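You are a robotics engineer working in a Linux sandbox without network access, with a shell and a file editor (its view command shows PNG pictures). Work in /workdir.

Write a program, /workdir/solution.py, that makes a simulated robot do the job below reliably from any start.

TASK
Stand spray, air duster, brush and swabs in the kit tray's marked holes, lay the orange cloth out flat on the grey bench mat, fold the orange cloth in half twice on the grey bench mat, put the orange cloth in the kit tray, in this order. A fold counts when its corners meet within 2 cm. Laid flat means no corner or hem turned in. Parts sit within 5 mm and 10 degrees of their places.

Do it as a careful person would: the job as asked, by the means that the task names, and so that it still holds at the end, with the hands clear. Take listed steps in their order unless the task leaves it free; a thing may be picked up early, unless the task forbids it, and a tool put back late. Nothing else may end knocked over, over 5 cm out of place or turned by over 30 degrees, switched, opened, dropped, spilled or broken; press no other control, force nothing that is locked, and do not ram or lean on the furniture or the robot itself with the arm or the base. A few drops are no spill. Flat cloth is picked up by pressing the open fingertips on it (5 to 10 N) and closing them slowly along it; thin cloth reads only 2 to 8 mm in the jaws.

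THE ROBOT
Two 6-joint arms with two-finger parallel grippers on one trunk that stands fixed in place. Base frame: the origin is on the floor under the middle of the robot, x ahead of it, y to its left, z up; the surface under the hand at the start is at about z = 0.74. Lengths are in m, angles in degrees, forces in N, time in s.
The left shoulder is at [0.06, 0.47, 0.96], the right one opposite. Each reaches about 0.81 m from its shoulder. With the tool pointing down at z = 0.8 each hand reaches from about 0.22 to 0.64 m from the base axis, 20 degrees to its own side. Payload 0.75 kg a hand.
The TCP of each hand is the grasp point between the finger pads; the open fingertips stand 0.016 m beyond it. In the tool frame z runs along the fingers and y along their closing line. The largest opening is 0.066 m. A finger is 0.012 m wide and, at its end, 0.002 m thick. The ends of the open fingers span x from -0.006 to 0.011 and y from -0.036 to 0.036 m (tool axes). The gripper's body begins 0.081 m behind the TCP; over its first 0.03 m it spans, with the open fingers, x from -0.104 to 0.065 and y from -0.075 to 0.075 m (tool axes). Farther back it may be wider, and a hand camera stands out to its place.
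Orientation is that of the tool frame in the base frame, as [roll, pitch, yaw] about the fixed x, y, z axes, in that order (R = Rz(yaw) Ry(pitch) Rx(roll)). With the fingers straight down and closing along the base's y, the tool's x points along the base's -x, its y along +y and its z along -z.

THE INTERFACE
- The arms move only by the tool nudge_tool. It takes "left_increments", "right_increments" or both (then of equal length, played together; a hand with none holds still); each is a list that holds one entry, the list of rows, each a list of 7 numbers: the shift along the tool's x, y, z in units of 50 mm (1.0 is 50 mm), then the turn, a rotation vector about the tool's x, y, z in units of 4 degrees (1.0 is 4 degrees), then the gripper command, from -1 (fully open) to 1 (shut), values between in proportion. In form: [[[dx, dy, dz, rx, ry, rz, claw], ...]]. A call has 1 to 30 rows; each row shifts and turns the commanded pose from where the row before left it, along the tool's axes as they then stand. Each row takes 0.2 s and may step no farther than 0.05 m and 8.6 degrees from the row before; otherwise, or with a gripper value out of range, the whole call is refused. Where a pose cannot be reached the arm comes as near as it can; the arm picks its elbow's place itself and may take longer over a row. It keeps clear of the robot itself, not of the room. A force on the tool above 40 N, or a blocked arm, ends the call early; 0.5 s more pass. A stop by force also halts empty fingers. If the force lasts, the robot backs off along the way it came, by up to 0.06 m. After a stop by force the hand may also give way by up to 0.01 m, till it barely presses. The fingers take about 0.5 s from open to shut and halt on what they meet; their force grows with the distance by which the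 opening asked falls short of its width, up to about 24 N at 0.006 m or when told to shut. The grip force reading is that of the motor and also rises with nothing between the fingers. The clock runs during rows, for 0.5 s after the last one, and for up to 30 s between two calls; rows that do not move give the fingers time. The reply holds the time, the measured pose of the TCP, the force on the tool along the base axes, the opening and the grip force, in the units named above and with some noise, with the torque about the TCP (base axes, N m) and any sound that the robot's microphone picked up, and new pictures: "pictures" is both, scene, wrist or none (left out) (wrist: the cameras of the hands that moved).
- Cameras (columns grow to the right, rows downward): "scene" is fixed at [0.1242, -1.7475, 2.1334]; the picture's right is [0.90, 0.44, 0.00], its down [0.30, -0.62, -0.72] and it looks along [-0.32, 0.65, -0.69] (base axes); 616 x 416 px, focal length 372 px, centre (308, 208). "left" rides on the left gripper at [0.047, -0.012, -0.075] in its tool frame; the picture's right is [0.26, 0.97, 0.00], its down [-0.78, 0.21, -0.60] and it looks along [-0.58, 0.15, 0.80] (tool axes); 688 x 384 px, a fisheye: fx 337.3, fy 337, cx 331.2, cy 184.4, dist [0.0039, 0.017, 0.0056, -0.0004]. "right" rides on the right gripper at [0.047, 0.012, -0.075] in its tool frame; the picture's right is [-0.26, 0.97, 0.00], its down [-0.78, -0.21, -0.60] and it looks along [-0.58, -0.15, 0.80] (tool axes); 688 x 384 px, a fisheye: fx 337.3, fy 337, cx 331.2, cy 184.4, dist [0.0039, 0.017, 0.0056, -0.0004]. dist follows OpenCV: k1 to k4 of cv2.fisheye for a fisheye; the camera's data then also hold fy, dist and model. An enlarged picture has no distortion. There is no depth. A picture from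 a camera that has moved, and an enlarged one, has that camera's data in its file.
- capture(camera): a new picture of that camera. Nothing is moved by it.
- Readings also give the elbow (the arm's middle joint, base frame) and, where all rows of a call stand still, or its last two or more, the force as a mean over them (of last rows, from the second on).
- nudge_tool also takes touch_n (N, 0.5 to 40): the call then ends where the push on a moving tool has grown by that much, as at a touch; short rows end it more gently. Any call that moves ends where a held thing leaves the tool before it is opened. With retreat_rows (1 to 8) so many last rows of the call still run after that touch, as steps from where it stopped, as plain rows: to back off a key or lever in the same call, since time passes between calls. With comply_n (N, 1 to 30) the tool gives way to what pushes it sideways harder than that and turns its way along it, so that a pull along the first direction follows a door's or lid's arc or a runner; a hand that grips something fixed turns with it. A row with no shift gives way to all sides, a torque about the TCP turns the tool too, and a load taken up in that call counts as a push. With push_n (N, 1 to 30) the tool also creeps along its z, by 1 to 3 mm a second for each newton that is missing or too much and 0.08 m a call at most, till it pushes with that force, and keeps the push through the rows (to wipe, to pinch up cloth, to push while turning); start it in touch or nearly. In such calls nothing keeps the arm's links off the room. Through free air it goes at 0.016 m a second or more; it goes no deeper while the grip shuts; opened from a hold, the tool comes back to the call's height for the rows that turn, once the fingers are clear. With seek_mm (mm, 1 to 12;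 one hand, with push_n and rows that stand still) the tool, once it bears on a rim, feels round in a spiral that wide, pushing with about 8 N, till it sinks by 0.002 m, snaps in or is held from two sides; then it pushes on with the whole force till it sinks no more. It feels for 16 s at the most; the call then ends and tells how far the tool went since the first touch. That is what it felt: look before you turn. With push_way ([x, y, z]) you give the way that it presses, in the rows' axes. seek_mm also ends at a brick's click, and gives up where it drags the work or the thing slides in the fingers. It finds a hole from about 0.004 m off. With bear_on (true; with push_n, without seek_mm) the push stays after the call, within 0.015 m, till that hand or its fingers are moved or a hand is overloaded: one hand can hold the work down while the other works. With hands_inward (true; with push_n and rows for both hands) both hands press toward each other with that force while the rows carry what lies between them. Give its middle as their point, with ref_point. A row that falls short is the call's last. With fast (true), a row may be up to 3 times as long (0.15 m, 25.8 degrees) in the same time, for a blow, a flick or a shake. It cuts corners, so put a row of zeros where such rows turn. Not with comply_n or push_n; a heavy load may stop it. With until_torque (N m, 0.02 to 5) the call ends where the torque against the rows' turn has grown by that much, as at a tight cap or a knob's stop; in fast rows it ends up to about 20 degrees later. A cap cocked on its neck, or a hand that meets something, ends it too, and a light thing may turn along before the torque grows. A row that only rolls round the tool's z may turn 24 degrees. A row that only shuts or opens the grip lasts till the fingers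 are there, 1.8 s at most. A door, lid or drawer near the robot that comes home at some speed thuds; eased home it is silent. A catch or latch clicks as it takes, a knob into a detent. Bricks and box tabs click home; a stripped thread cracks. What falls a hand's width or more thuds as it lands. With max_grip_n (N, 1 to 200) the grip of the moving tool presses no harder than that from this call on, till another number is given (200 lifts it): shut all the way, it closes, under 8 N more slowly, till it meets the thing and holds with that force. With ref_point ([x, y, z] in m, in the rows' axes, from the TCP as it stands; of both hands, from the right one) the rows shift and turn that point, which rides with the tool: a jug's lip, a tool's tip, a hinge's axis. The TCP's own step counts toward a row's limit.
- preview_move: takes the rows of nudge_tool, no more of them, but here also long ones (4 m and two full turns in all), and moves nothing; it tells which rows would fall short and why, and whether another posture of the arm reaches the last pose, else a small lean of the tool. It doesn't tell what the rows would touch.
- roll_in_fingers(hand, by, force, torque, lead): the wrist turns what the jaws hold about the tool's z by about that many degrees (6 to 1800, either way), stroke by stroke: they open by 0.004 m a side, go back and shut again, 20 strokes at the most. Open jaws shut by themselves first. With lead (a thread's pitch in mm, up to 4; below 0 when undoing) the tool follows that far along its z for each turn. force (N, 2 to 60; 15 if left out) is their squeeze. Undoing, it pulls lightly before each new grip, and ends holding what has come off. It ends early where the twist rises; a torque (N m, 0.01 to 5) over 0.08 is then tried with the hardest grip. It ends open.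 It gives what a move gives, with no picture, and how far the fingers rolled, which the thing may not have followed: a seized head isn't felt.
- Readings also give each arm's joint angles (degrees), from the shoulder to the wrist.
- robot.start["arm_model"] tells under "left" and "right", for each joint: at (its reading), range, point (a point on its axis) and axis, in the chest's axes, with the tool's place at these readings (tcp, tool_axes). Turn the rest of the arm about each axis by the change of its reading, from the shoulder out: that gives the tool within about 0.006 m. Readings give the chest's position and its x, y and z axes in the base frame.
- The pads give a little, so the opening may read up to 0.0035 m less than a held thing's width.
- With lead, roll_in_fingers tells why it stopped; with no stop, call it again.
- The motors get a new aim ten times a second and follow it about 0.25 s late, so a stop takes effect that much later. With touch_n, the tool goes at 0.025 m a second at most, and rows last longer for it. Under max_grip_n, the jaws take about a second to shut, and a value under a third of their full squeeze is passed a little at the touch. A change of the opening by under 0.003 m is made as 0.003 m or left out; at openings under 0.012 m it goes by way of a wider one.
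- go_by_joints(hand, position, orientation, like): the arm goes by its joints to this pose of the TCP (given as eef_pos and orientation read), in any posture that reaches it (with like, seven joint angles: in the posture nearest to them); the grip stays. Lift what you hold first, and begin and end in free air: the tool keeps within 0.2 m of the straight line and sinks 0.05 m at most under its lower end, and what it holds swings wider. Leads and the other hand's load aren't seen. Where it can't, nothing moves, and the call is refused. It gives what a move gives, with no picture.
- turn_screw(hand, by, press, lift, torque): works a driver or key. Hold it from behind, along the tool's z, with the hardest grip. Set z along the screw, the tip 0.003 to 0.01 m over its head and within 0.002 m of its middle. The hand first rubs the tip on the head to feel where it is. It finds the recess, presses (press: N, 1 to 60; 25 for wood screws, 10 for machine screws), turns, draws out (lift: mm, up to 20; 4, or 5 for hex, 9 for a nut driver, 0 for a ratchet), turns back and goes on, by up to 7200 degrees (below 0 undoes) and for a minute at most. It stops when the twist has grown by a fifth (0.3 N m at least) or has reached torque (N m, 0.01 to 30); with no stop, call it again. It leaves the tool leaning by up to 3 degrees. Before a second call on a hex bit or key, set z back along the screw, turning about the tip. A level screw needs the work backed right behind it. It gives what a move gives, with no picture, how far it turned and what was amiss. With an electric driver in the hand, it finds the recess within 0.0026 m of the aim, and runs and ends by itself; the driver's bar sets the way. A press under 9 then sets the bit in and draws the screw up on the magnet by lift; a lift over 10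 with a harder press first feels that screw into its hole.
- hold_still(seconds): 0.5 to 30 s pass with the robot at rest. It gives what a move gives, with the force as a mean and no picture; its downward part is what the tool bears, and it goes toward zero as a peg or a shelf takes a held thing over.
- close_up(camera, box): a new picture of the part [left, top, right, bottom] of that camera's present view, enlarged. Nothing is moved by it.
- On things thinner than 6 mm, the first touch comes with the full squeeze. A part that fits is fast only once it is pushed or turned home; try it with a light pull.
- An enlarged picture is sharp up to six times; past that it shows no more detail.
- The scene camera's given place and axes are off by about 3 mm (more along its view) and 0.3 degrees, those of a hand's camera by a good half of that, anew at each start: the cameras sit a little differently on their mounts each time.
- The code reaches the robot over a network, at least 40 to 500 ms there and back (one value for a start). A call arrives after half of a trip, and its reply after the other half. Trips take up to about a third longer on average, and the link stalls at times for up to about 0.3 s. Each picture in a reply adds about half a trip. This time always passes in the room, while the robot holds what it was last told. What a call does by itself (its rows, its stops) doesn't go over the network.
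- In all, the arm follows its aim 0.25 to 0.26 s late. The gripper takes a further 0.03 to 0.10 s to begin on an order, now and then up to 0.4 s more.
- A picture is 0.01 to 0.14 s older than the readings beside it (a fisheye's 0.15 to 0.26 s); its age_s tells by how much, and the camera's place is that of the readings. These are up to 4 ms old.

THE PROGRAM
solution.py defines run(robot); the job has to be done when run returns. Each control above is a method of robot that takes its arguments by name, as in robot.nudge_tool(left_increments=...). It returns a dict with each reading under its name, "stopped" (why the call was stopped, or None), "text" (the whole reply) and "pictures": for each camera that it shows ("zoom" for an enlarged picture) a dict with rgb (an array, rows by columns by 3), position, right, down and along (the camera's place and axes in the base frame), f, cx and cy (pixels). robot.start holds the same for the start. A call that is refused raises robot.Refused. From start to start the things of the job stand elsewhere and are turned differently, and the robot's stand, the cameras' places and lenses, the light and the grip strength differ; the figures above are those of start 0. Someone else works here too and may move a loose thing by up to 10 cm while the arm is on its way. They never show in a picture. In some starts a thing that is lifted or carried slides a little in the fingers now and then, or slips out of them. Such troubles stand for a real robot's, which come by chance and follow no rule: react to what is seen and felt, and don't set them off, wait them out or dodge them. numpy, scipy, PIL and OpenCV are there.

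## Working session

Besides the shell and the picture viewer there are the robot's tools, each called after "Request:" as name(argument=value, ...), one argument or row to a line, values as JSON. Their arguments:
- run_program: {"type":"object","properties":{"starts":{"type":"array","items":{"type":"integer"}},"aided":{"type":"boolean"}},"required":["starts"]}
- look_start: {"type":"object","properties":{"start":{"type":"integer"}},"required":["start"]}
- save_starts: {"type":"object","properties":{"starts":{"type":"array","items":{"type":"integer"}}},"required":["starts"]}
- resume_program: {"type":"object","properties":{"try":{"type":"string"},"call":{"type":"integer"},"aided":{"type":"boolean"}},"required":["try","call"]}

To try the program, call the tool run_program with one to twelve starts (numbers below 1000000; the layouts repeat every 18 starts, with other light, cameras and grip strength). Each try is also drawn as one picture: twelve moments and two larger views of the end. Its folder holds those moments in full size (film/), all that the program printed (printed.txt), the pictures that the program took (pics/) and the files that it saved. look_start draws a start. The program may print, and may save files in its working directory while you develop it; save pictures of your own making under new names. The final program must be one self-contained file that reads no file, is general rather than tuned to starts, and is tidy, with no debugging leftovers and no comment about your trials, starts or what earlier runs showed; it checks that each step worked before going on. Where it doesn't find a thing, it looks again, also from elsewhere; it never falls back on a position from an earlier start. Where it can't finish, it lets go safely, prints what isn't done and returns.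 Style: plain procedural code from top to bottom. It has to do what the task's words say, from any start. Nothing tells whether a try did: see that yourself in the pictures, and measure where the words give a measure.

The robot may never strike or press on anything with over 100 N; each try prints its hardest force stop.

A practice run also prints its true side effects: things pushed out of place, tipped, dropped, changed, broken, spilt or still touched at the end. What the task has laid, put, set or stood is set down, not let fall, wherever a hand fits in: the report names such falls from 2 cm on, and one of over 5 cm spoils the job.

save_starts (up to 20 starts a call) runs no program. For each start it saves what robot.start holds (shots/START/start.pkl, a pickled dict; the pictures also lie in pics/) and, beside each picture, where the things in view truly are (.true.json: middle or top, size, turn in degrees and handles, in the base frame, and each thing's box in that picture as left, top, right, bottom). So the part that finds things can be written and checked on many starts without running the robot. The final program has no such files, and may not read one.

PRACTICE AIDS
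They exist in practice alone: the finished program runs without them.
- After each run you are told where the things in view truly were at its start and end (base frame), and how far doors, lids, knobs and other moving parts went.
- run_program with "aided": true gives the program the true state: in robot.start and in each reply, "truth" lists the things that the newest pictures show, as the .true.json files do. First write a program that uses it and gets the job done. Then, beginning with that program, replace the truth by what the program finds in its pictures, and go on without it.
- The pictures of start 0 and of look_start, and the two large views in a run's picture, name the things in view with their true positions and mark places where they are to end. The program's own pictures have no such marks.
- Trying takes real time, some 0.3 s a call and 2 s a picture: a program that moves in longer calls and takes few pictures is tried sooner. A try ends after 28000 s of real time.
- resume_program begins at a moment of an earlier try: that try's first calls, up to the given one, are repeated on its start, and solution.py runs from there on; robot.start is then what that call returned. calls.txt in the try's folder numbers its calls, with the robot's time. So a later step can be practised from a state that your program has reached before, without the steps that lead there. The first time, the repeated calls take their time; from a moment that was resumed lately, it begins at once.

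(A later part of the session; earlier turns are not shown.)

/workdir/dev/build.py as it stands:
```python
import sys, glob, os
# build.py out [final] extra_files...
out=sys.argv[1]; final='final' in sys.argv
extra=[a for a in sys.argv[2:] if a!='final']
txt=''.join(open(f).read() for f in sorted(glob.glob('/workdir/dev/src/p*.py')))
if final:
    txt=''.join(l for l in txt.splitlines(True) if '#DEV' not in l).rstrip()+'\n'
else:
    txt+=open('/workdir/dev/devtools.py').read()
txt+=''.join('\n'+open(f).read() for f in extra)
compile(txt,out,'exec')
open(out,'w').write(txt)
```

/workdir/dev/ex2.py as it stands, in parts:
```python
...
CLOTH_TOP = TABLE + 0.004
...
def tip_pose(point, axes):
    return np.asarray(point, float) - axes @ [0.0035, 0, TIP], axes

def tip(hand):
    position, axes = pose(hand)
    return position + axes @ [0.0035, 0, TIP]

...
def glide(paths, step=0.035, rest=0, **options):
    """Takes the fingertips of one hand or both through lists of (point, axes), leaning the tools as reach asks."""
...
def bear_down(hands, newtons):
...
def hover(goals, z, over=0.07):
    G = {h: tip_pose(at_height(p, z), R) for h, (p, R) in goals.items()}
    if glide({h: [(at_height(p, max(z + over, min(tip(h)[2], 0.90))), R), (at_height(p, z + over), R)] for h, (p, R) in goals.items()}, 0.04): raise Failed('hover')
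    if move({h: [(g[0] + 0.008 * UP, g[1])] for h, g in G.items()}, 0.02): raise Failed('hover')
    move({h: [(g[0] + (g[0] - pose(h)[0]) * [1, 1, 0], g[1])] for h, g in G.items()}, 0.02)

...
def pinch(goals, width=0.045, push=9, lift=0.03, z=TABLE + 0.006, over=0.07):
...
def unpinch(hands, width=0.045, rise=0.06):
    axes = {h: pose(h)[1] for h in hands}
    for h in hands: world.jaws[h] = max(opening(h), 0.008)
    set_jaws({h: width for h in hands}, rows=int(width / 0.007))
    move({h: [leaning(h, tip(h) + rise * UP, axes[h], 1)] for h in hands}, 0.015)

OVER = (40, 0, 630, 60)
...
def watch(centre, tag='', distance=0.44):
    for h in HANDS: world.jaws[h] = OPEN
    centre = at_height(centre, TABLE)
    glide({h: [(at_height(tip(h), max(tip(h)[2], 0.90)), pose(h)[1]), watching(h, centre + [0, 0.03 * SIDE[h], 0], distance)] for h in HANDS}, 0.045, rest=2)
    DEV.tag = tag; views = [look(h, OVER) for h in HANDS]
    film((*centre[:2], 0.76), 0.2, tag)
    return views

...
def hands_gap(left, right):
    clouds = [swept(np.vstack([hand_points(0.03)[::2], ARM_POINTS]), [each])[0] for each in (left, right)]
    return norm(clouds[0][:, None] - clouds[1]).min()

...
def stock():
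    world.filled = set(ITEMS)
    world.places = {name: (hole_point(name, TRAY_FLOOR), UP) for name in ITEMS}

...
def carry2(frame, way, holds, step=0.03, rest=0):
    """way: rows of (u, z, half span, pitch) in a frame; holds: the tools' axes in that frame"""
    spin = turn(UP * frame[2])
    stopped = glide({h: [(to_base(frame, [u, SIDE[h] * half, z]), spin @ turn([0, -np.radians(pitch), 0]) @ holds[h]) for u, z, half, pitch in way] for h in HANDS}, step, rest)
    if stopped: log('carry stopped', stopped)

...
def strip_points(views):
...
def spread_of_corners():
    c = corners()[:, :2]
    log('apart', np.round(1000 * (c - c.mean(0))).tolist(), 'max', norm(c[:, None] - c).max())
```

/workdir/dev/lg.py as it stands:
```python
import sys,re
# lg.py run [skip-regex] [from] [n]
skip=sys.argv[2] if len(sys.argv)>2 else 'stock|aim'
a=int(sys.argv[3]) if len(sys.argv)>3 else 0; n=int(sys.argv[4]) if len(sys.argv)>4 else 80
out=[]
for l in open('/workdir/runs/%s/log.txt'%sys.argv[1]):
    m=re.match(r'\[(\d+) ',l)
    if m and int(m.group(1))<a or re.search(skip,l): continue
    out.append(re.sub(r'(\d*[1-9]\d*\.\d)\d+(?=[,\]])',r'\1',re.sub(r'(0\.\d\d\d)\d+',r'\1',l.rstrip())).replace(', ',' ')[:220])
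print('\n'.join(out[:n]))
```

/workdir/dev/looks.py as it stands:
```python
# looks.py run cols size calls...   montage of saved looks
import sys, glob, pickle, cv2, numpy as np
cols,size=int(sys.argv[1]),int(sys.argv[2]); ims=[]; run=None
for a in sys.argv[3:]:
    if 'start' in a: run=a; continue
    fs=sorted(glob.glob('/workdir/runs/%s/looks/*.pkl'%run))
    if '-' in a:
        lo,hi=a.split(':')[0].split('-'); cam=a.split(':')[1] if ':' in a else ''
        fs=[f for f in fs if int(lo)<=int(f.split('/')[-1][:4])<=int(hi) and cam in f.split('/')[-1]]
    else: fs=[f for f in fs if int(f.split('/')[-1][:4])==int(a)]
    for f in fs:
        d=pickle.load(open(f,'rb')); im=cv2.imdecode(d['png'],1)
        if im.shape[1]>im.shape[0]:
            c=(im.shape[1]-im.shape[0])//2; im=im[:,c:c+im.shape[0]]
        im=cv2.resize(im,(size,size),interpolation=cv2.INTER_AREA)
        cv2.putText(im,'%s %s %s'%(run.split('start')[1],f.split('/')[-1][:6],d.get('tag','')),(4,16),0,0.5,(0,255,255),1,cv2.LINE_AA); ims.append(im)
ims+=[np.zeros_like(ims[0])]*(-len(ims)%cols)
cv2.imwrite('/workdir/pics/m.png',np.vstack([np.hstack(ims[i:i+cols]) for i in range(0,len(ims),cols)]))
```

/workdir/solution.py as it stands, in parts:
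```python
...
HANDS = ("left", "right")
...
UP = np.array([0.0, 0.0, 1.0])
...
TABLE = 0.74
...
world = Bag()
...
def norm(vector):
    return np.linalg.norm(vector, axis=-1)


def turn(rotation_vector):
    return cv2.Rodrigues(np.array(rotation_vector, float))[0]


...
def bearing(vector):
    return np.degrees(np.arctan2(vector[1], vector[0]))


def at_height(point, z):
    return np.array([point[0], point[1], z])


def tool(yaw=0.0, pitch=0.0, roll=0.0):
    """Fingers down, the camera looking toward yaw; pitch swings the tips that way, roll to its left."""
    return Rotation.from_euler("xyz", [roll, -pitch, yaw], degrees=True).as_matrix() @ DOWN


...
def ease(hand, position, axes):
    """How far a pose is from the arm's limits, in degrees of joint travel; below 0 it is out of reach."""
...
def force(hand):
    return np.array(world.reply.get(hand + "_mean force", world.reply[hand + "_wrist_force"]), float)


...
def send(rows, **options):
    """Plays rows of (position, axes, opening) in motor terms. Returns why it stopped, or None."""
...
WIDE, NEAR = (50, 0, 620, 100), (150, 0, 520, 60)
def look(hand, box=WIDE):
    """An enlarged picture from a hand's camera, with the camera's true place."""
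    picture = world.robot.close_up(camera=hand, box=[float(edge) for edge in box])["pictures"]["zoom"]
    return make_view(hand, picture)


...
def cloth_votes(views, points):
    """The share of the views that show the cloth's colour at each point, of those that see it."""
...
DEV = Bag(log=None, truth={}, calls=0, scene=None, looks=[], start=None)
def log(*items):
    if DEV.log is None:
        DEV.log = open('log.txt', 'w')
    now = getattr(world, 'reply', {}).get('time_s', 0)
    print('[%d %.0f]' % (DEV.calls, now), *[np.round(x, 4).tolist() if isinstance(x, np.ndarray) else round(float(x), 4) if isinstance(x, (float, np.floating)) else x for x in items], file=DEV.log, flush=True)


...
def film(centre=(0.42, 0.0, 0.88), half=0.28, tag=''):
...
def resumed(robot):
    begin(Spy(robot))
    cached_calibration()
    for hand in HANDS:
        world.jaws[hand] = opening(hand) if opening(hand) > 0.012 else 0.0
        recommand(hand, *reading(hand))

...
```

```bash
cd /workdir && cat dev/src/p10_base.py dev/src/p20_move.py dev/src/p45_room.py dev/devtools.py
```

```text
"""Stands four cleaning things in the kit tray, spreads the cloth, folds it twice and stows it.

The arms' readings are first calibrated against the mat's edges and the tray's holes; all
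places below are in that corrected base frame.
"""
from itertools import combinations, product
from types import SimpleNamespace as Bag

import cv2
import numpy as np
from scipy.ndimage import gaussian_filter1d
from scipy.optimize import least_squares
from scipy.spatial.transform import Rotation

# ---------------------------------------------------------------- dimensions (m)

HANDS = ("left", "right")
SIDE = {"left": 1, "right": -1}
OTHER = {"left": "right", "right": "left"}
SHOULDER = {hand: np.array([0.06, 0.47 * SIDE[hand], 0.96]) for hand in HANDS}
UPPER_ARM, FOREARM, HAND_LENGTH = 0.3059, 0.300, 0.1997
JOINT_RANGE = np.array([(-175, 175), (-182, -8.8), (-9, 166), (-175, 175), (-105, 126), (-175, 175)])
TIP = 0.016
OPEN = 0.066
UP = np.array([0.0, 0.0, 1.0])
DOWN = np.diag([-1.0, 1.0, -1.0])

TABLE = 0.74
MAT_HALF = (0.3411, 0.3718)
TRAY_HALF = (0.155, 0.111)
RACK_TOP = TABLE + 0.0344
RACK_X = (0.072, 0.1517)
RACK_HALF_WIDTH = 0.1075
TRAY_FLOOR = TABLE + 0.004
HOLE_X = 0.1163
HOLES = {"spray": (0.0787, 0.0161), "air duster": (0.0228, 0.0196),
         "brush": (-0.0314, 0.0095), "swabs": (-0.0795, 0.0130)}
PLATFORM_FRONT, PLATFORM_TOP = 0.185, 0.848

# Each item is a cylinder with a coloured band and a cap; its colour goes up to "dyed", and it is
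# gripped at "grip" over its foot.
ITEMS = {"spray": Bag(radius=0.0153, band=(0.0135, 0.0689), dyed=0.068, cap=0.009, height=0.110, grip=0.060),
         "air duster": Bag(radius=0.0188, band=(0.0055, 0.0912), dyed=0.091, cap=0.012, height=0.124, grip=0.074),
         "brush": Bag(radius=0.0088, band=(0.0005, 0.0649), dyed=0.064, cap=0.009, height=0.097, grip=0.059),
         "swabs": Bag(radius=0.0122, band=(0.007, 0.0649), dyed=0.086, cap=0.013, height=0.086, grip=0.074)}

# Colours: direction in the plane of blueness and greenness, how narrow it is, and the least strength.
COLOURS = {"spray": (-1, 2.5, 0.15), "air duster": (200, 4.0, 0.15), "brush": (88, 2.0, 0.33),
           "swabs": (287, 2.0, 0.11), "cloth": (177, 2.2, 0.22)}
# Close to, an item also mirrors the cloth, so its colour is taken less narrowly.
HELD_COLOURS = {"spray": (-1, 1.2, 0.15), "air duster": (200, 4.0, 0.15), "brush": (98, 0.7, 0.33),
                "swabs": (275, 0.7, 0.14)}

# Spread of an arm's reading errors: six joint zeros, the shift and lean of its foot, and the
# shift and turn of its camera on the mount.
ERROR_SPREAD = np.r_[np.radians([0.8, 0.8, 0.8, 3, 3, 3]), [0.012] * 3, [0.006] * 2,
                     [0.0018] * 3, [0.003] * 3]
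JOINT_PLAY = np.radians(0.07)

world = Bag()


class Failed(Exception):
    """A step of the job can't be done."""


# ---------------------------------------------------------------- geometry

def unit(vector):
    vector = np.asarray(vector, float)
    return vector / np.maximum(np.linalg.norm(vector, axis=-1, keepdims=True), 1e-12)


def norm(vector):
    return np.linalg.norm(vector, axis=-1)


def turn(rotation_vector):
    return cv2.Rodrigues(np.array(rotation_vector, float))[0]


def turn_between(first, second):
    """Rotation vector, in base axes, that takes one orientation to the other."""
    return Rotation.from_matrix(second @ first.T).as_rotvec()


def heading(degrees):
    return np.array([np.cos(np.radians(degrees)), np.sin(np.radians(degrees)), 0.0])


def bearing(vector):
    return np.degrees(np.arctan2(vector[1], vector[0]))


def at_height(point, z):
    return np.array([point[0], point[1], z])


def tool(yaw=0.0, pitch=0.0, roll=0.0):
    """Fingers down, the camera looking toward yaw; pitch swings the tips that way, roll to its left."""
    return Rotation.from_euler("xyz", [roll, -pitch, yaw], degrees=True).as_matrix() @ DOWN


def tool_angles(hand, axes):
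    """Yaw, pitch and roll of the tool, the yaw within the range of the hand's wrist."""
    roll, pitch, yaw = Rotation.from_matrix(axes @ DOWN).as_euler("xyz", degrees=True)
    middle = -45 * SIDE[hand]
    return np.array([(yaw - middle + 180) % 360 - 180 + middle, -pitch, roll])


def between(hand, first, second, shares):
    """Poses on the straight way from one pose to another."""
    start, end = tool_angles(hand, first[1]), tool_angles(hand, second[1])
    return [(first[0] + share * (second[0] - first[0]), tool(*(start + share * (end - start)))) for share in shares]


def to_base(frame, points):
    """Points given in a frame (x, y, turn about the vertical), in base coordinates."""
    return np.asarray(points, float) @ turn(UP * frame[2]).T + [frame[0], frame[1], 0]


def to_frame(frame, points):
    return (np.asarray(points, float) - [frame[0], frame[1], 0]) @ turn(UP * frame[2])


# ---------------------------------------------------------------- the arms' kinematics

def posture(hand, position, axes):
    """Joint angles, joint axes and points on them that bring the tool to a pose, elbow up."""
    shoulder = SHOULDER[hand]
    wrist = position - HAND_LENGTH * axes[:, 2]
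    span = wrist - shoulder
    reach = norm(span)
    out = unit(at_height(span, 0))
    across = np.array([-out[1], out[0], 0])
    bend = (UPPER_ARM ** 2 + reach ** 2 - FOREARM ** 2) / (2 * UPPER_ARM * reach)
    rise = np.arctan2(span[2], span @ out) + np.arccos(np.clip(bend, -1, 1))
    elbow = shoulder + UPPER_ARM * (np.cos(rise) * out + np.sin(rise) * UP)
    forearm = unit(wrist - elbow)
    hinge = unit(np.cross(forearm, axes[:, 2]))
    angles = np.degrees([
        np.arctan2(out[1], out[0]), -rise, rise - np.arctan2(forearm[2], forearm @ out),
        np.arctan2(np.cross(across, hinge) @ forearm, across @ hinge),
        np.arccos(np.clip(forearm @ axes[:, 2], -1, 1)),
        np.arctan2(np.cross(hinge, axes[:, 1]) @ axes[:, 2], hinge @ axes[:, 1])])
    return Bag(angles=angles, reach=reach, elbow=elbow, wrist=wrist,
               axes=np.array([UP, across, across, forearm, hinge, axes[:, 2]]),
               points=np.array([shoulder, shoulder, elbow, wrist, wrist, wrist]))


def correction(hand, arm, play=0.0):
    """Rotation and shift that take what is read in a posture to where it truly is."""
    error = world.error[hand]
    rotation = turn([error[9], error[10], 0])
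    shift = SHOULDER[hand] - rotation @ SHOULDER[hand] + error[6:9]
    for axis, point, angle in zip(arm.axes, arm.points, error[:6] + play):
        step = turn(axis * angle)
        shift = shift + rotation @ (point - step @ point)
        rotation = rotation @ step
    return rotation, shift


def true_pose(hand, position, axes):
    rotation, shift = correction(hand, posture(hand, position, axes))
    return rotation @ position + shift, rotation @ axes


def motor_pose(hand, position, axes):
    """The pose to ask for so that the tool truly gets to this one."""
    asked = position, axes
    for _ in range(3):
        rotation, shift = correction(hand, posture(hand, *asked))
        asked = rotation.T @ (position - shift), rotation.T @ axes
    return asked


def ease(hand, position, axes):
    """How far a pose is from the arm's limits, in degrees of joint travel; below 0 it is out of reach."""
    arm = posture(hand, np.asarray(position, float), axes)
    if arm.reach > UPPER_ARM + FOREARM:
        return -20 - 1000 * (arm.reach - UPPER_ARM - FOREARM)
    room = np.minimum(arm.angles - JOINT_RANGE[:, 0], JOINT_RANGE[:, 1] - arm.angles)
    return min(room[1], (room[[0, 3, 4, 5]] - 6).min(), (arm.angles[2] - 20) / 2, arm.angles[4] - 15)


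# ---------------------------------------------------------------- moving

def reading(hand):
    axes = Rotation.from_euler("xyz", world.reply[hand + "_orientation"], degrees=True).as_matrix()
    return np.array(world.reply[hand + "_eef_pos"], float), axes


def pose(hand):
    return true_pose(hand, *reading(hand))


def opening(hand):
    return world.reply[hand + "_width"]


def force(hand):
    return np.array(world.reply.get(hand + "_mean force", world.reply[hand + "_wrist_force"]), float)


def claw(width):
    return float(np.clip(1 - 2 * width / OPEN, -1, 1))


def send(rows, **options):
    """Plays rows of (position, axes, opening) in motor terms. Returns why it stopped, or None."""
    for first in range(0, len(next(iter(rows.values()))), 30):
        increments = {}
        for hand, poses in rows.items():
            steps = []
            for position, axes, width in poses[first:first + 30]:
                last_position, last_axes = world.command[hand]
                shift = last_axes.T @ (position - last_position) / 0.05
                twist = Rotation.from_matrix(last_axes.T @ axes).as_rotvec(degrees=True) / 4
                steps.append([*map(float, shift), *map(float, twist), claw(width)])
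                world.command[hand], world.jaws[hand] = (position, axes), width
            increments[hand + "_increments"] = [steps]
        world.reply = world.robot.nudge_tool(**increments, **options)
        stopped = world.reply["stopped"]
        if stopped or "out of reach" in world.reply["text"]:
            for hand in rows:
                world.command[hand] = reading(hand)
                if not stopped:
                    recommand(hand, *reading(hand))
            return stopped or "out of reach"
    return None


def recommand(hand, position, axes):
    """Makes the commanded pose known again by asking for a pose close by as a whole."""
    try:
        world.reply = world.robot.go_by_joints(
            hand=hand, position=position.tolist(), like=list(world.reply[hand + "_joint angles"]),
            orientation=Rotation.from_matrix(axes).as_euler("xyz", degrees=True).tolist())
        world.command[hand] = reading(hand) if world.reply["stopped"] else (position, axes)
    except world.robot.Refused:
        world.command[hand] = reading(hand)


def move(paths, step=0.035, rest=0, **options):
    """Takes one hand or both through lists of true poses, leg by leg together, in straight lines."""
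    rows = {hand: [] for hand in paths}
    last = dict(world.command)
    for leg in range(max(len(path) for path in paths.values())):
        goals = {hand: path[min(leg, len(path) - 1)] for hand, path in paths.items()}
        goals = {hand: motor_pose(hand, np.asarray(goal[0], float), goal[1]) for hand, goal in goals.items()}
        count = 1
        for hand, goal in goals.items():
            yaw, pitch, roll = abs(tool_angles(hand, goal[1]) - tool_angles(hand, last[hand][1]))
            count = max(count, int(np.ceil(norm(goal[0] - last[hand][0]) / step)),
                        int(np.ceil((np.hypot(yaw, pitch) + roll) / min(8.0, 3 + 150 * step))))
        for hand, goal in goals.items():
            rows[hand] += [(*row, world.jaws[hand])
                           for row in between(hand, last[hand], goal, np.arange(1, count + 1) / count)]
        last.update(goals)
    return send({hand: poses + poses[-1:] * rest for hand, poses in rows.items()}, **options)


def settle(goals, within=0.001, tries=4):
    """Takes up the joints' friction until the hands are at their goals."""
    for _ in range(tries):
        rows = {}
        for hand, (position, axes) in goals.items():
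            wanted, now = motor_pose(hand, np.asarray(position, float), axes), reading(hand)
            shift, twist = wanted[0] - now[0], turn_between(now[1], wanted[1])
            if norm(shift) > within or norm(twist) > 10 * within:
                shift *= min(1, 0.02 / norm(shift))
                twist *= min(1, 0.05 / max(norm(twist), 1e-9))
                position, axes = world.command[hand]
                rows[hand] = [(position + shift, turn(twist) @ axes, world.jaws[hand])]
        if not rows or send(rows):
            return


def press(hand, newtons, widths, **options):
    """Presses straight down while the jaws go through these openings. Call rise() afterwards."""
    down = [float(part) for part in pose(hand)[1].T @ -UP]
    stopped = send({hand: [(*world.command[hand], width) for width in widths]}, push_n=newtons, push_way=down, **options)
    if not stopped:
        world.command[hand] = reading(hand)[0] - 0.002 * newtons * UP, world.command[hand][1]
    return stopped


def rise(hand, goal, step=0.015):
    """Moves off after pressing, which leaves the commanded pose unknown, and makes it known again."""
    stopped = move({hand: [goal]}, step)
    position, axes = motor_pose(hand, *goal)
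    if not stopped and norm(position - reading(hand)[0]) < 0.04:
        recommand(hand, position, axes)
    return stopped


def set_jaws(widths, rows=1, rest=0, **options):
    """Opens or shuts the jaws of one hand or both over some rows."""
    return send({hand: [(*world.command[hand], value) for value in
                        [*np.linspace(world.jaws[hand], width, rows + 1)[1:], *[width] * rest]]
                 for hand, width in widths.items()}, **options)


# ---------------------------------------------------------------- what is in the way

HEAP_CELL = 0.005


def box_points(xs, ys, zs):
    return np.array(list(product(*(np.linspace(low, high, int((high - low) / 0.016) + 2) for low, high in (xs, ys, zs)))))


HAND_POINTS = np.vstack([box_points((-0.03, 0.03), (-0.075, 0.075), (-0.09, -0.076)),
                         box_points((0.043, 0.068), (-0.025, 0.025), (-0.085, -0.072)),
                         box_points((-0.117, -0.06), (-0.025, 0.025), (-0.11, -0.097))])
FINGER_POINTS = np.array([FINGER[corner] + share * (FINGER[corner + 4] - FINGER[corner])
                          for corner in range(4) for share in np.linspace(0, 1, 7)])


def hand_points(width):
    fingers = FINGER_POINTS + [0, width / 2, 0]
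    return np.vstack([fingers, fingers * [1, -1, 1], HAND_POINTS])


def item_points(name, place):
    """Points round an item's foot and its middle."""
    foot, axis = place
    first = unit(np.cross(axis, (0.6, 0.8, 0.01)))
    ring = np.array([turn(axis * angle) @ first for angle in np.arange(8) * np.pi / 4]) * ITEMS[name].radius
    return np.vstack([foot + ring + height * axis for height in (0, 0.025, 0.05)])


def cloth_votes(views, points):
    """The share of the views that show the cloth's colour at each point, of those that see it."""
    seen = orange = 0.0
    for view in views:
        pixels = project(view, points)
        clear = sample(view.clear, pixels) > 0.99
        seen, orange = seen + clear, orange + (clear & (sample(tint(view, "cloth"), pixels) > 1))
    return orange / np.maximum(seen, 1)


def map_heap(views):
    """Notes, level by level, how far each place on the mat is from the cloth."""
    reach = np.add(MAT_HALF, 0.1)
    world.heap, filled = [], True
    for height in (0.004, 0.018, 0.032, 0.046):
        grid = to_base(world.mat, level_grid(-reach, reach, TABLE + height, HEAP_CELL))
        filled = cv2.morphologyEx((filled & (cloth_votes(views, grid) > 0.55)).astype(np.uint8),
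                                  cv2.MORPH_OPEN, np.ones((2, 2))) > 0
        distances = cv2.distanceTransform((~filled).astype(np.uint8), cv2.DIST_L2, 3) * HEAP_CELL
        world.heap.append((TABLE + height + 0.016, np.minimum(distances, 1)))


def box_distance(points, low, high):
    return norm(np.maximum(np.maximum(np.subtract(low, points), points - high), 0))


def cloth_distance(points):
    cells = (to_frame(world.mat, points)[..., :2] + np.add(MAT_HALF, 0.1)) / HEAP_CELL
    distance = np.ones(points.shape[:-1])
    for top, distances in world.heap:
        rows, columns = (np.clip(np.round(cells[..., k]).astype(int), 0, distances.shape[k] - 1) for k in (0, 1))
        distance = np.minimum(distance, np.hypot(distances[rows, columns], np.maximum(points[..., 2] - top, 0)))
    return distance


def room(points, skip=None, tray=True, cloth=True):
    """How far each point is from the robot's platform, the wall, the tray, the cloth and the items."""
    points = np.asarray(points, float)
    distances = [box_distance(points, (-1, -1, 0), (PLATFORM_FRONT, 1, PLATFORM_TOP)),
                 MAT_HALF[0] - to_frame(world.mat, points)[..., 0]]
    if tray:
        distances.append(box_distance(to_frame(world.tray, points), (*np.negative(TRAY_HALF), 0), (*TRAY_HALF, RACK_TOP)))
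    if cloth:
        distances.append(cloth_distance(points))
    for name, (foot, axis) in world.places.items():
        if name != skip:
            item = ITEMS[name]
            along = (points - foot) @ axis
            sideways = norm(points - foot - along[..., None] * axis)
            distances += [np.hypot(np.maximum(sideways - radius, 0), np.maximum(np.maximum(along - top, -along), 0))
                          for radius, top in ((max(item.radius, item.cap), item.height - 0.018), (item.cap, item.height))]
    return np.min(distances, 0)


def swept(points, poses):
    """Points given in the tool's axes, at each of the poses."""
    return np.array([position + points @ axes.T for position, axes in poses])


def route_margin(hand, path, points, skip):
    """By how much a path keeps clear of things and within reach; below 0 it falls short of what is wanted."""
    poses = [path[0]]
    for first, second in zip(path, path[1:]):
        swing = norm(tool_angles(hand, first[1]) - tool_angles(hand, second[1]))
        count = int(norm(second[0] - first[0]) / 0.015 + swing / 8) + 1
        poses += between(hand, first, second, np.arange(1, count + 1) / count)
    cloud = swept(points, poses)
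    gaps = np.minimum(room(cloud, skip), cloud[..., 2] - TABLE).min(1)
    places = np.array([position for position, _ in poses])
    wanted = np.min([gaps[end] - 0.002 + 0.15 * norm((places - places[end])[:, :2]) for end in (0, -1)], 0)
    reach = np.array([ease(hand, *each) for each in poses[::2] + poses[-1:]])
    return min((gaps - np.minimum(wanted, 0.022)).min(), 0.002 * (reach.min() - min(reach[0], reach[-1], 2)))


def route(hand, start, goal, points, skip=None):
    """A way from one pose to another over whatever is between, no higher than it has to be, and its margin."""
    def over(end, level, inward):
        return at_height(end[0] + inward * unit(at_height(SHOULDER[hand] - end[0], 0)), max(end[0][2], level)), end[1]

    best = -np.inf, [goal]
    for first, last in ((0, 0), (0.05, 0), (0, 0.05), (0.05, 0.05), (0.12, 0.12)):
        for level in np.arange(min(start[0][2], goal[0][2]), max(start[0][2], goal[0][2], 1.0), 0.025):
            path = [over(start, start[0][2] + 0.03, 0)] * (first > 0) + [over(start, level, first), over(goal, level, last)]
            path += [over(goal, goal[0][2] + 0.03, 0)] * (last > 0) + [goal]
            margin = route_margin(hand, [start] + path, points, skip)
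            if margin >= 0:
                return margin, path
            best = max(best, (margin, path), key=lambda option: option[0])
    return best


def travel(hand, goal, points=None, skip=None, step=0.035):
    """Takes a hand to a pose by a clear way. Returns why it stopped, or None."""
    margin, path = route(hand, pose(hand), goal, hand_points(world.jaws[hand]) if points is None else points, skip)
    log("route", margin, len(path)) if margin < 0 else 0  #DEV
    path = [way for before, way in zip([pose(hand)] + path, path) if way is goal or norm(way[0] - before[0]) > 1e-4]
    return move({hand: path}, step)


def park(*hands):
    """Takes empty hands up and aside."""
    paths = {}
    for hand in hands:
        position, axes = pose(hand)
        paths[hand] = [(at_height(position, max(position[2], 0.93)), axes), mirrored(hand, 0.32, 0.30, 1.04, -35, 12, 0)]
    move(paths, 0.045, rest=1)



# ================================================================ DEV TOOLS
import os, pickle, time
np.set_printoptions(suppress=True, linewidth=200, precision=4)
DEV = Bag(log=None, truth={}, calls=0, scene=None, looks=[], start=None)


def log(*items):
    if DEV.log is None:
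        DEV.log = open('log.txt', 'w')
    now = getattr(world, 'reply', {}).get('time_s', 0)
    print('[%d %.0f]' % (DEV.calls, now), *[np.round(x, 4).tolist() if isinstance(x, np.ndarray) else round(float(x), 4) if isinstance(x, (float, np.floating)) else x for x in items], file=DEV.log, flush=True)


class Spy:
    def __init__(self, robot):
        self.inner, self.start, self.Refused = robot, robot.start, robot.Refused
        self.note(robot.start)
        if 'truth' in robot.start and 'kit tray' not in DEV.truth:
            self.note(robot.capture(camera='scene'))
        DEV.start = int(os.getcwd().rsplit('start', 1)[1].split('_')[0]) if 'start' in os.getcwd() else -1
        DEV.scene = robot.start.get('pictures', {}).get('scene')
        if DEV.scene is None:
            DEV.scene = robot.capture(camera='scene')['pictures']['scene']

    def note(self, reply):
        for thing in reply.get('truth', []):
            DEV.truth['basin' if thing['name'] == 'kit tray' and 'top' in thing else thing['name']] = thing

    def __getattr__(self, name):
        def call(**kw):
            reply = getattr(self.inner, name)(**kw)
            DEV.calls += 1
            self.note(reply)
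            if reply.get('stopped'):
                log('STOP', reply['stopped'])
            if name in ('nudge_tool', 'go_by_joints'):
                extra = [l for l in reply['text'].split('\n') if not l.startswith(('left_', 'right_', 'time_s', 'chest', 'stopped', 'truth', 'stops so far')) and 'joints allow' not in l]
                if extra: log('TEXT', ' | '.join(extra)[:400])
            if name == 'close_up':
                picture = reply['pictures']['zoom']
                state = {k: getattr(world, k, None) for k in ('error', 'mat', 'tray', 'filled', 'cast', 'places', 'held')}
                os.makedirs('looks', exist_ok=True)
                with open('looks/%04d_%s.pkl' % (DEV.calls, kw['camera']), 'wb') as f:
                    pickle.dump(dict(camera=kw['camera'], picture={k: v for k, v in picture.items() if k != 'rgb'},
                                     png=cv2.imencode('.png', np.asarray(picture['rgb'])[..., ::-1], [cv2.IMWRITE_PNG_COMPRESSION, 1])[1],
                                     reply={k: v for k, v in world.reply.items() if k not in ('pictures', 'text', 'truth')},
                                     state=state, truth=dict(DEV.truth), tag=getattr(DEV, 'tag', '')), f)
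            return reply
        return call


def gauge():
    if not hasattr(DEV, 'gauge') or getattr(DEV, 'offline', False):
        DEV.gauge = (world.tray[0], world.tray[1], world.mat[2]), at_height(DEV.truth['kit tray']['centre'], 0) - [0, 0.0012, 0]
    return DEV.gauge


def mine(points):
    """True base-frame points in my calibrated frame."""
    return to_base(gauge()[0], np.asarray(points, float) - gauge()[1])


def theirs(points):
    return to_frame(gauge()[0], points) + gauge()[1]


def film(centre=(0.42, 0.0, 0.88), half=0.28, tag=''):
    s = DEV.scene
    d = np.array(centre) - s['position']; z = d @ s['along']
    u, v = s['cx'] + s['f'] * (d @ s['right']) / z, s['cy'] + s['f'] * (d @ s['down']) / z
    w = s['f'] * half / z
    DEV.tag = tag
    world.robot.close_up(camera='scene', box=[float(max(0, u - w * 1.48)), float(max(0, v - w)), float(min(616, u + w * 1.48)), float(min(416, v + w))])
    DEV.tag = ''
    t = DEV.truth.get('orange cloth')
    if t and world.tray is not None:
        log(tag, 'cloth', np.round(mine(t['own_corners']), 3), t['lies_open'], t['top_z'])


def cached_calibration():
    name = '/workdir/dev/cache/%d.pkl' % DEV.start
    if os.path.exists(name):
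        world.error, world.mat, world.tray, world.cast = pickle.load(open(name, 'rb'))
        return None
    views = calibrate()
    log('calibrated', world.debug, world.mat, world.tray)
    pickle.dump((world.error, world.mat, world.tray, world.cast), open('cal.pkl', 'wb'))
    return views


def resumed(robot):
    begin(Spy(robot))
    cached_calibration()
    for hand in HANDS:
        world.jaws[hand] = opening(hand) if opening(hand) > 0.012 else 0.0
        recommand(hand, *reading(hand))
```

```bash
cd /workdir && python3 dev/lg.py 033_start4 xxx 0 40; python3 dev/looks.py 5 380 033_start4 0-200
```

```text
[5 404] hang1 cloth [[0.25 0.185 0.756] [0.251 0.178 0.76] [0.562 0.157 0.762] [0.566 0.176 0.756]] 0.08 0.914
[13 425] fold1 cloth [[0.246 0.134 0.756] [0.247 0.13 0.748] [0.565 0.118 0.744] [0.563 0.136 0.743]] 0.51 0.759
[13 425] strip [0.403 -0.016 0.74] [0.405 0.142 0.74] 0.159
[13 425] gap 0.043 [np.float64(17.367731428373986) np.float64(19.524579036486273)]
[17 434] exposed [7.3 -12.1 -0.521] [-3.4 4.8 5.4]
[20 435] exposed cloth [[0.253 0.138 0.755] [0.253 0.132 0.747] [0.565 0.118 0.744] [0.562 0.137 0.743]] 0.5 0.758
[28 452] pinch left 0.05 [-2.2 1.6 3.1 np.float64(9.6)] [1.0 2.6 3.1 8.7 0.004] lifted 0.004
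[28 452] pinch right 0.05 [0.1 -1.0 6.0 np.float64(8.0)] [1.4 -0.4 5.9 6.9 0.007] lifted 0.006
[30 452] gripped cloth [[0.264 0.139 0.753] [0.254 0.13 0.751] [0.565 0.118 0.743] [0.546 0.135 0.745]] 0.49 0.775
[33 457] hang2 cloth [[0.478 0.084 0.768] [0.408 -0.019 0.751] [0.489 -0.022 0.743] [0.503 0.081 0.768]] 0.17 0.925
[35 461] laid2 cloth [[0.444 0.08 0.743] [0.406 -0.018 0.743] [0.504 -0.069 0.743] [0.451 0.087 0.745]] 0.33 0.796
[41 474] fold2 cloth [[0.445 0.08 0.743] [0.407 -0.018 0.743] [0.504 -0.069 0.743] [0.45 0.088 0.745]] 0.34 0.789
[41 474] apart [[-6.0 60.0] [-45.0 -38.0] [52.0 -89.0] [-1.0 68.0]] max 0.166
```

View /workdir/pics/m.png

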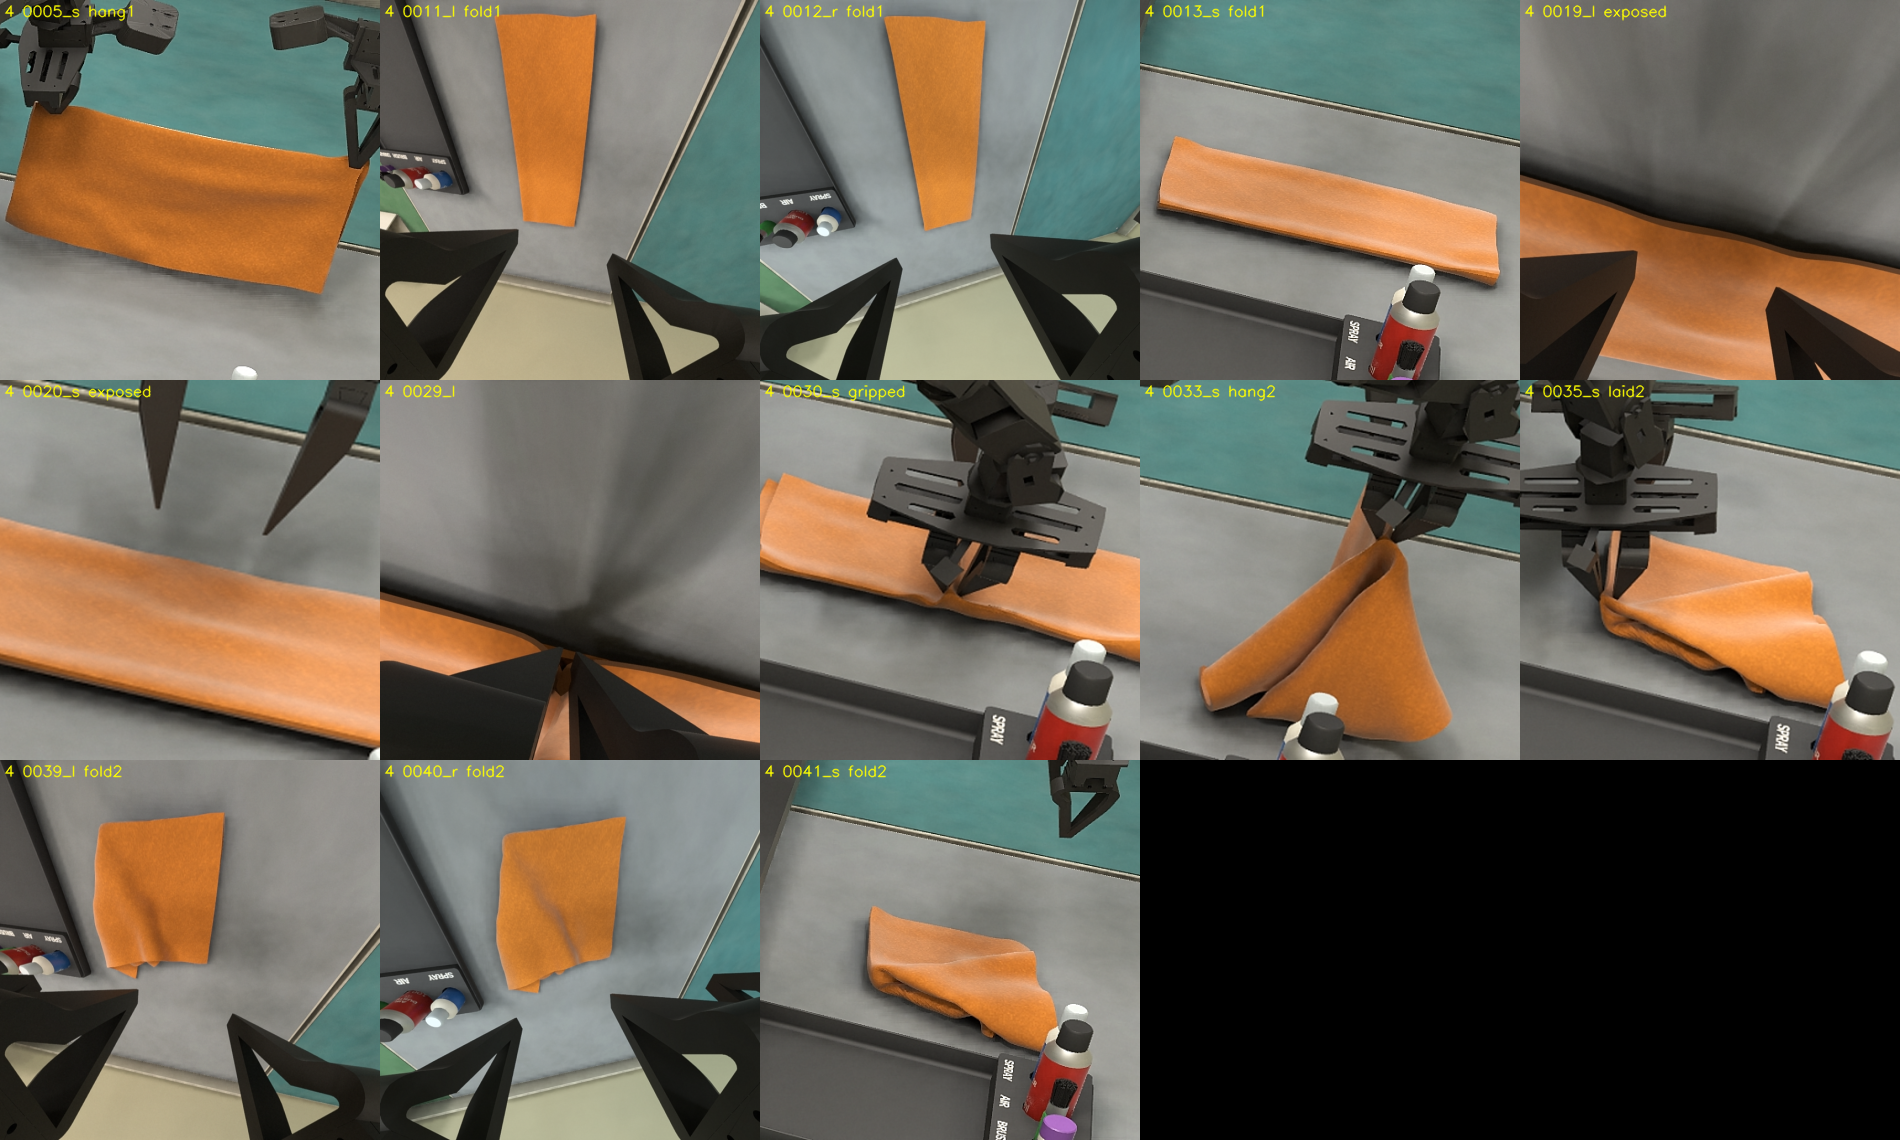

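```bash
cd /workdir && cat dev/src/p30_look.py | sed -n 1,140p; cat runs/033_start4/calls.txt | sed -n 290,320p | cut -c1-150
```

```text
# ---------------------------------------------------------------- pictures

# Corners of a finger in the tool's axes; y counts outward from its pad.
FINGER = np.array([(x, y, z) for xs, ys, z in (((-0.002, 0.009), (0, 0.003), TIP), ((-0.03, 0.034), (0, 0.03), -0.047))
                   for x in xs for y in ys])
WIDE, NEAR = (50, 0, 620, 100), (150, 0, 520, 60)


def look(hand, box=WIDE):
    """An enlarged picture from a hand's camera, with the camera's true place."""
    picture = world.robot.close_up(camera=hand, box=[float(edge) for edge in box])["pictures"]["zoom"]
    return make_view(hand, picture)


def make_view(hand, picture):
    left, _, right = np.linalg.svd(np.column_stack([picture["right"], picture["down"], picture["along"]]))
    view = Bag(hand=hand, f=picture["f"], centre=np.array([picture["cx"], picture["cy"]]) - 0.5,
               read=(np.array(picture["position"], float), left @ right), tool=reading(hand),
               arm=posture(hand, *reading(hand)), play=np.zeros(6), marks=[], tints={})
    view.rgb = cv2.GaussianBlur(np.asarray(picture["rgb"], np.float32), (0, 0), 0.7)
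    logs = np.log(view.rgb + 12)
    view.grey, view.light = view.rgb.mean(2), logs.mean(2)
    view.blueness = logs[..., 2] - logs[..., 0]
    view.greenness = logs[..., 1] - (logs[..., 0] + logs[..., 2]) / 2
    fingers = np.zeros(view.grey.shape, np.uint8)
    view.position, view.axes = view.read
    for side in (-1, 1):
        corners = view.tool[0] + ((FINGER + [0, opening(hand) / 2, 0]) * [1, side, 1]) @ view.tool[1].T
        cv2.fillConvexPoly(fingers, cv2.convexHull(np.round(project(view, corners)).astype(np.int32)), 1)
    view.clear = (cv2.distanceTransform(1 - fingers, cv2.DIST_L2, 3) > 0.035 * view.f).astype(np.float32)
    place_view(view)
    return view


def place_view(view):
    rotation, shift = correction(view.hand, view.arm, view.play)
    error, (position, axes) = world.error[view.hand], view.read
    view.position = rotation @ (position + axes @ error[11:14]) + shift
    view.axes = rotation @ axes @ turn(error[14:17])


def project(view, points):
    """Pixels of points; those behind the camera land far outside the picture."""
    seen = (np.asarray(points, float) - view.position) @ view.axes
    return np.clip(view.f * seen[..., :2] / np.maximum(seen[..., 2:], 1e-4) + view.centre, -3e4, 3e4)


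def camera_rays(view, pixels):
    pixels = np.asarray(pixels, float)
    return np.concatenate([(pixels - view.centre) / view.f, np.ones(pixels.shape[:-1] + (1,))], -1)


def on_level(view, pixels, z):
    """Where the pixels' rays meet the height z."""
    rays = camera_rays(view, pixels) @ view.axes.T
    return view.position + rays * ((z - view.position[2]) / np.minimum(rays[..., 2], -1e-3))[..., None]


def sample(layer, pixels):
    """A picture layer's values at pixels, 0 outside it."""
    flat = np.asarray(pixels, np.float32).reshape(-1, 2)
    padded = np.pad(flat, ((0, -len(flat) % 1000), (0, 0))).reshape(-1, 1000, 2)
    values = cv2.remap(layer, padded, None, cv2.INTER_LINEAR)
    return values.reshape(-1, *layer.shape[2:])[:len(flat)].reshape(pixels.shape[:-1] + layer.shape[2:])


def level_grid(low, high, z, cell):
    """Points of a level grid; its rows run with x and its columns with y."""
    x, y = np.meshgrid(np.arange(low[0], high[0], cell), np.arange(low[1], high[1], cell), indexing="ij")
    return np.stack([x, y, np.full(x.shape, z)], -1)


def mat_colour(view):
    """Brightness, blueness and greenness of the mat: the commonest light, dull colour on the bench."""
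    frame, half = (world.mat, 0.3) if world.mat is not None else ((0.5, -0.03, 0), 0.22)
    pixels = project(view, to_base(frame, level_grid((-half, -half), (half, half), TABLE, 0.005)))
    values = np.stack([sample(layer, pixels) for layer in (view.grey, view.blueness, view.greenness)], -1)
    usable = (sample(view.clear, pixels) > 0.99) & (abs(values[..., 1]) < 0.45) & (abs(values[..., 2]) < 0.15)
    if usable.sum() < 30:
        return np.array([np.percentile(view.grey, 75), 0.1, 0.0])
    values = values[usable]
    return np.median(values[values[:, 0] > 0.7 * np.percentile(values[:, 0], 85)], 0)


def tint(view, name, colours=COLOURS):
    """How strongly each pixel has a thing's colour; it counts as that colour from 1 on."""
    if name not in view.tints:
        angle, narrow, least = colours[name]
        x, y, _ = heading(angle).astype(np.float32)
        blue, green = view.blueness - world.cast[view.hand][1], view.greenness - world.cast[view.hand][2]
        view.tints[name] = ((x * blue + y * green - narrow * abs(x * green - y * blue)) / least).astype(np.float32)
    return view.tints[name]


def profiles(view, points, normals, reach, width, tangents=None):
    """Pixels on short lines across an edge at its points, and the pixels per metre across it."""
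    pixels = project(view, points)
    tangents = np.cross(UP, normals) if tangents is None else tangents
    along = unit(project(view, points + 1e-3 * tangents) - pixels)
    across = along[:, ::-1] * [-1, 1]
    scale = ((project(view, points + 1e-3 * normals) - pixels) * across).sum(1) * 1e3
    across *= np.where(scale < 0, -1, 1)[:, None]
    offsets, sideways = np.arange(-reach - 5, reach + 5.1, 0.5), np.arange(-width, width + 0.1)
    grid = (pixels[:, None, None] + offsets[:, None, None] * across[:, None, None]
            + sideways[:, None] * along[:, None, None])
    return grid, abs(scale)


def peaks(response, grid, least):
    """Which profiles have a clear peak, and its pixel on each."""
    rows = np.arange(len(response))
    index = response[:, 10:-10].argmax(1) + 10
    before, top, after = (response[rows, index + step] for step in (-1, 0, 1))
    good = (top > least) & (before > 0) & (after > 0) & (top >= before) & (top >= after)
    share = np.clip(0.5 * (before - after) / (before - 2 * top + after - 1e-9), -0.5, 0.5)
    middle = grid[:, :, grid.shape[2] // 2]
    return good, middle[rows, index] + share[:, None] * (middle[rows, index + 1] - middle[rows, index])


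def slope(values, sigma=1.4):
    """Change per pixel along profiles sampled every half pixel."""
    return 2 * gaussian_filter1d(values, sigma, axis=1, order=1)


# ---------------------------------------------------------------- the mat, the tray and calibration

MAT_SIDES = [(np.array(normal, float), half) for normal, half in
             (((1, 0, 0), MAT_HALF[0]), ((-1, 0, 0), MAT_HALF[0]),
              ((0, 1, 0), MAT_HALF[1]), ((0, -1, 0), MAT_HALF[1]))]


def add_marks(view, thing, pixels, points, normals, scale):
    """Notes pixels that lie on edges of the mat or the tray; points and normals are in its frame."""
    if len(pixels):
        normals = np.broadcast_to(normals, (len(pixels), 3))
        points = np.broadcast_to(points, (len(pixels), 3))
        view.marks.append(Bag(thing=thing, rays=camera_rays(view, pixels), normals=normals,
                              offsets=(points * normals).sum(1), z=points[0, 2], scale=scale))


290 383.4 s nudge_tool
291 390.6 s nudge_tool
292 392.5 s nudge_tool
293 394.8 s nudge_tool
294 396.8 s nudge_tool
295 396.9 s capture
296 397.8 s go_by_joints
297 398.6 s go_by_joints
298 400.9 s nudge_tool
299 404.5 s nudge_tool
300 404.6 s close_up
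301 408.0 s nudge_tool
302 415.5 s nudge_tool
303 417.0 s nudge_tool
304 423.6 s nudge_tool
305 425.2 s nudge_tool
306 425.4 s close_up
307 425.6 s close_up
308 425.9 s close_up
309 429.8 s nudge_tool
310 431.2 s nudge_tool
311 432.1 s nudge_tool
312 433.6 s nudge_tool
313 434.8 s nudge_tool
314 434.9 s close_up
315 435.2 s close_up
316 439.1 s nudge_tool
317 440.5 s nudge_tool
318 441.3 s nudge_tool
319 442.2 s nudge_tool
320 443.0 s nudge_tool
```

```bash
cd /workdir
cat > dev/e15.py <<'EOF'
def peel(opened, out, axes, expose, W=0.05, push=3):
    world.jaws['left'] = W
    hover({'left': (opened - out * 0.016, axes)}, TABLE + 0.016)
    bear_down(['left'], push); a = tip('left')
    log('peel at', a, force('left'))
    send({'left': [(world.command['left'][0] - out * d, world.command['left'][1], W) for d in np.linspace(0, expose, 8)[1:]]})
    log('exposed', (tip('left') - a) * 1000, force('left'))
    glide({'left': [(tip('left') + 0.025 * UP, axes), (opened + 0.09 * UP + 0.02 * out, axes)]}, 0.02, rest=2)
    DEV.tag = 'exposed'; view = look('left', (100, 0, 570, 60)); film(opened, 0.17, 'exposed')
    line = at_height(opened, CLOTH_TOP) + np.arange(-0.05, 0.03, 0.001)[:, None] * out
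    edge = line[cloth_votes([view], line) > 0.5][-1]
    log('edge moved', (edge - opened) @ out)
    return at_height(edge, TABLE)

def fold_twice(folded, opened, along, out, frame, inset=0.010, expose=0.035):
    yaw = bearing(along); W = 0.05
    holds = {'left': tool(-90, 28), 'right': tool(90, 30)}
    spin = turn(UP * np.radians(yaw))
    opened = peel(opened, out, spin @ holds['left'], expose)
    points = {'right': folded + out * 0.015, 'left': opened - out * inset}
    goals = {h: (points[h], spin @ holds[h]) for h in HANDS}
    log('gap', hands_gap(*[tip_pose(*goals[h]) for h in HANDS]), [ease(h, *tip_pose(*goals[h])) for h in HANDS])
    pinch(goals, W, push=9, z=TABLE + 0.012)
    look('left', NEAR); film((folded + opened) / 2, 0.15, tag='gripped')
    half = norm(points['left'] - points['right']) / 2 + 0.004
    here = (*((points['left'] + points['right']) / 2)[:2], np.radians(yaw))
    carry2(here, [(0, 0.84, half, 0), (0, 0.92, half, 0)], holds, 0.025)
    carry2(frame, [(0.08, 0.92, half, 0)], holds, rest=3)
    film((0.48, 0, 0.85), 0.15, tag='hang2')
    carry2(frame, [(0.05, 0.885, half, 0), (-0.055, 0.795, half, 15), (-0.11, 0.772, half, 20)], holds, 0.025)
    film((0.38, 0, 0.78), 0.15, tag='laid2')
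    unpinch(HANDS, 0.035)

def steps():
    stock()
    strip = strip_points([look(h, OVER) for h in HANDS])
    fold_twice(*strip, (0.42, 0.02, 0.0))
    watch((0.38, 0.02), 'fold2', 0.32); spread_of_corners()

def run(robot):
    resumed(robot)
    try:
        steps()
    except Failed as e:
        print('FAILED', e)
EOF
python3 dev/build.py solution.py dev/ex2.py dev/e15.py
```

```text
(no output)
```

Request:
resume_program(
  try="033_start4",
  call=305,
  aided=true,
)

```text
start 4: the program ran to its end; ended at 481 s after 40 calls; force stops 0; side effects: none; picture: runs/034_start4/film.png
truly, at the start (base frame, m): screen spray bottle middle [0.259, 0.098, 0.795], turned 136.0 degrees; air duster can middle [0.602, 0.207, 0.802], turned -110.0 degrees; keyboard brush middle [0.29, 0.163, 0.788], turned -58.0 degrees; swab tube middle [0.378, 0.142, 0.783], turned -144.0 degrees; orange cloth middle [0.449, -0.031, 0.759], its own corners [[0.348, 0.009, 0.767], [0.433, -0.053, 0.743], [0.527, -0.183, 0.748], [0.535, 0.1, 0.745]], 38% lying open; grey bench mat top [0.484, -0.048, 0.74], turned -90.0 degrees; kit tray top [0.315, -0.29, 0.744], turned -90.0 degrees; kit tray middle [0.355, -0.29, 0.757], turned -90.0 degrees
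truly, at the end (base frame, m): screen spray bottle middle [0.473, -0.211, 0.799], turned 98.0 degrees; air duster can middle [0.471, -0.267, 0.806], turned -105.0 degrees; keyboard brush middle [0.471, -0.323, 0.792], turned -67.0 degrees; swab tube middle [0.471, -0.371, 0.787], turned -132.0 degrees; orange cloth middle [0.388, 0.002, 0.752], its own corners [[0.446, 0.08, 0.743], [0.484, 0.014, 0.742], [0.503, 0.027, 0.749], [0.461, 0.09, 0.743]], 31% lying open; grey bench mat top [0.484, -0.048, 0.74], turned -90.0 degrees; kit tray top [0.315, -0.29, 0.744], turned -90.0 degrees; kit tray middle [0.355, -0.29, 0.757], turned -90.0 degrees
```

```bash
cd /workdir && python3 dev/lg.py 034_start4 xxx 0 40; python3 dev/looks.py 5 380 034_start4 6-200
```

```text
[4 427] strip [0.403 -0.016 0.74] [0.405 0.142 0.74] 0.159
[8 435] peel at [0.402 0.128 0.750] [-3.1 3.0 2.4]
[9 437] exposed [6.4 -29.2 0.204] [-1.6 3.7 3.5]
[12 439] exposed cloth [[0.255 0.137 0.755] [0.255 0.131 0.747] [0.562 0.12 0.743] [0.556 0.14 0.743]] 0.48 0.765
[12 439] edge moved -0.018
[12 439] gap 0.027 [np.float64(17.46909354736197) np.float64(19.174288701572095)]
[18 448] STOP stopped in row 6 (left hand): the held thing left the tool; the commanded pose is now the measured one
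[26 459] pinch left 0.05 [-2.6 1.2 5.7 np.float64(9.6)] [-4.3 -1.9 6.8 8.3 0.006] lifted 0.003
[26 459] pinch right 0.05 [-1.8 -1.2 5.6 np.float64(8.3)] [0.8 -0.1 6.0 8.4 0.007] lifted 0.007
[28 459] gripped cloth [[0.277 0.137 0.752] [0.257 0.125 0.753] [0.561 0.117 0.743] [0.541 0.132 0.745]] 0.45 0.787
[31 464] hang2 cloth [[0.487 0.079 0.783] [0.482 0.014 0.743] [0.494 0.032 0.743] [0.515 0.096 0.788]] 0.09 0.941
[33 467] laid2 cloth [[0.449 0.077 0.743] [0.487 0.011 0.742] [0.506 0.024 0.749] [0.464 0.087 0.743]] 0.28 0.787
[39 480] fold2 cloth [[0.449 0.077 0.743] [0.487 0.011 0.742] [0.506 0.024 0.749] [0.464 0.087 0.743]] 0.31 0.775
[39 480] apart [[-27.0 27.0] [10.0 -39.0] [29.0 -26.0] [-12.0 37.0]] max 0.079
```

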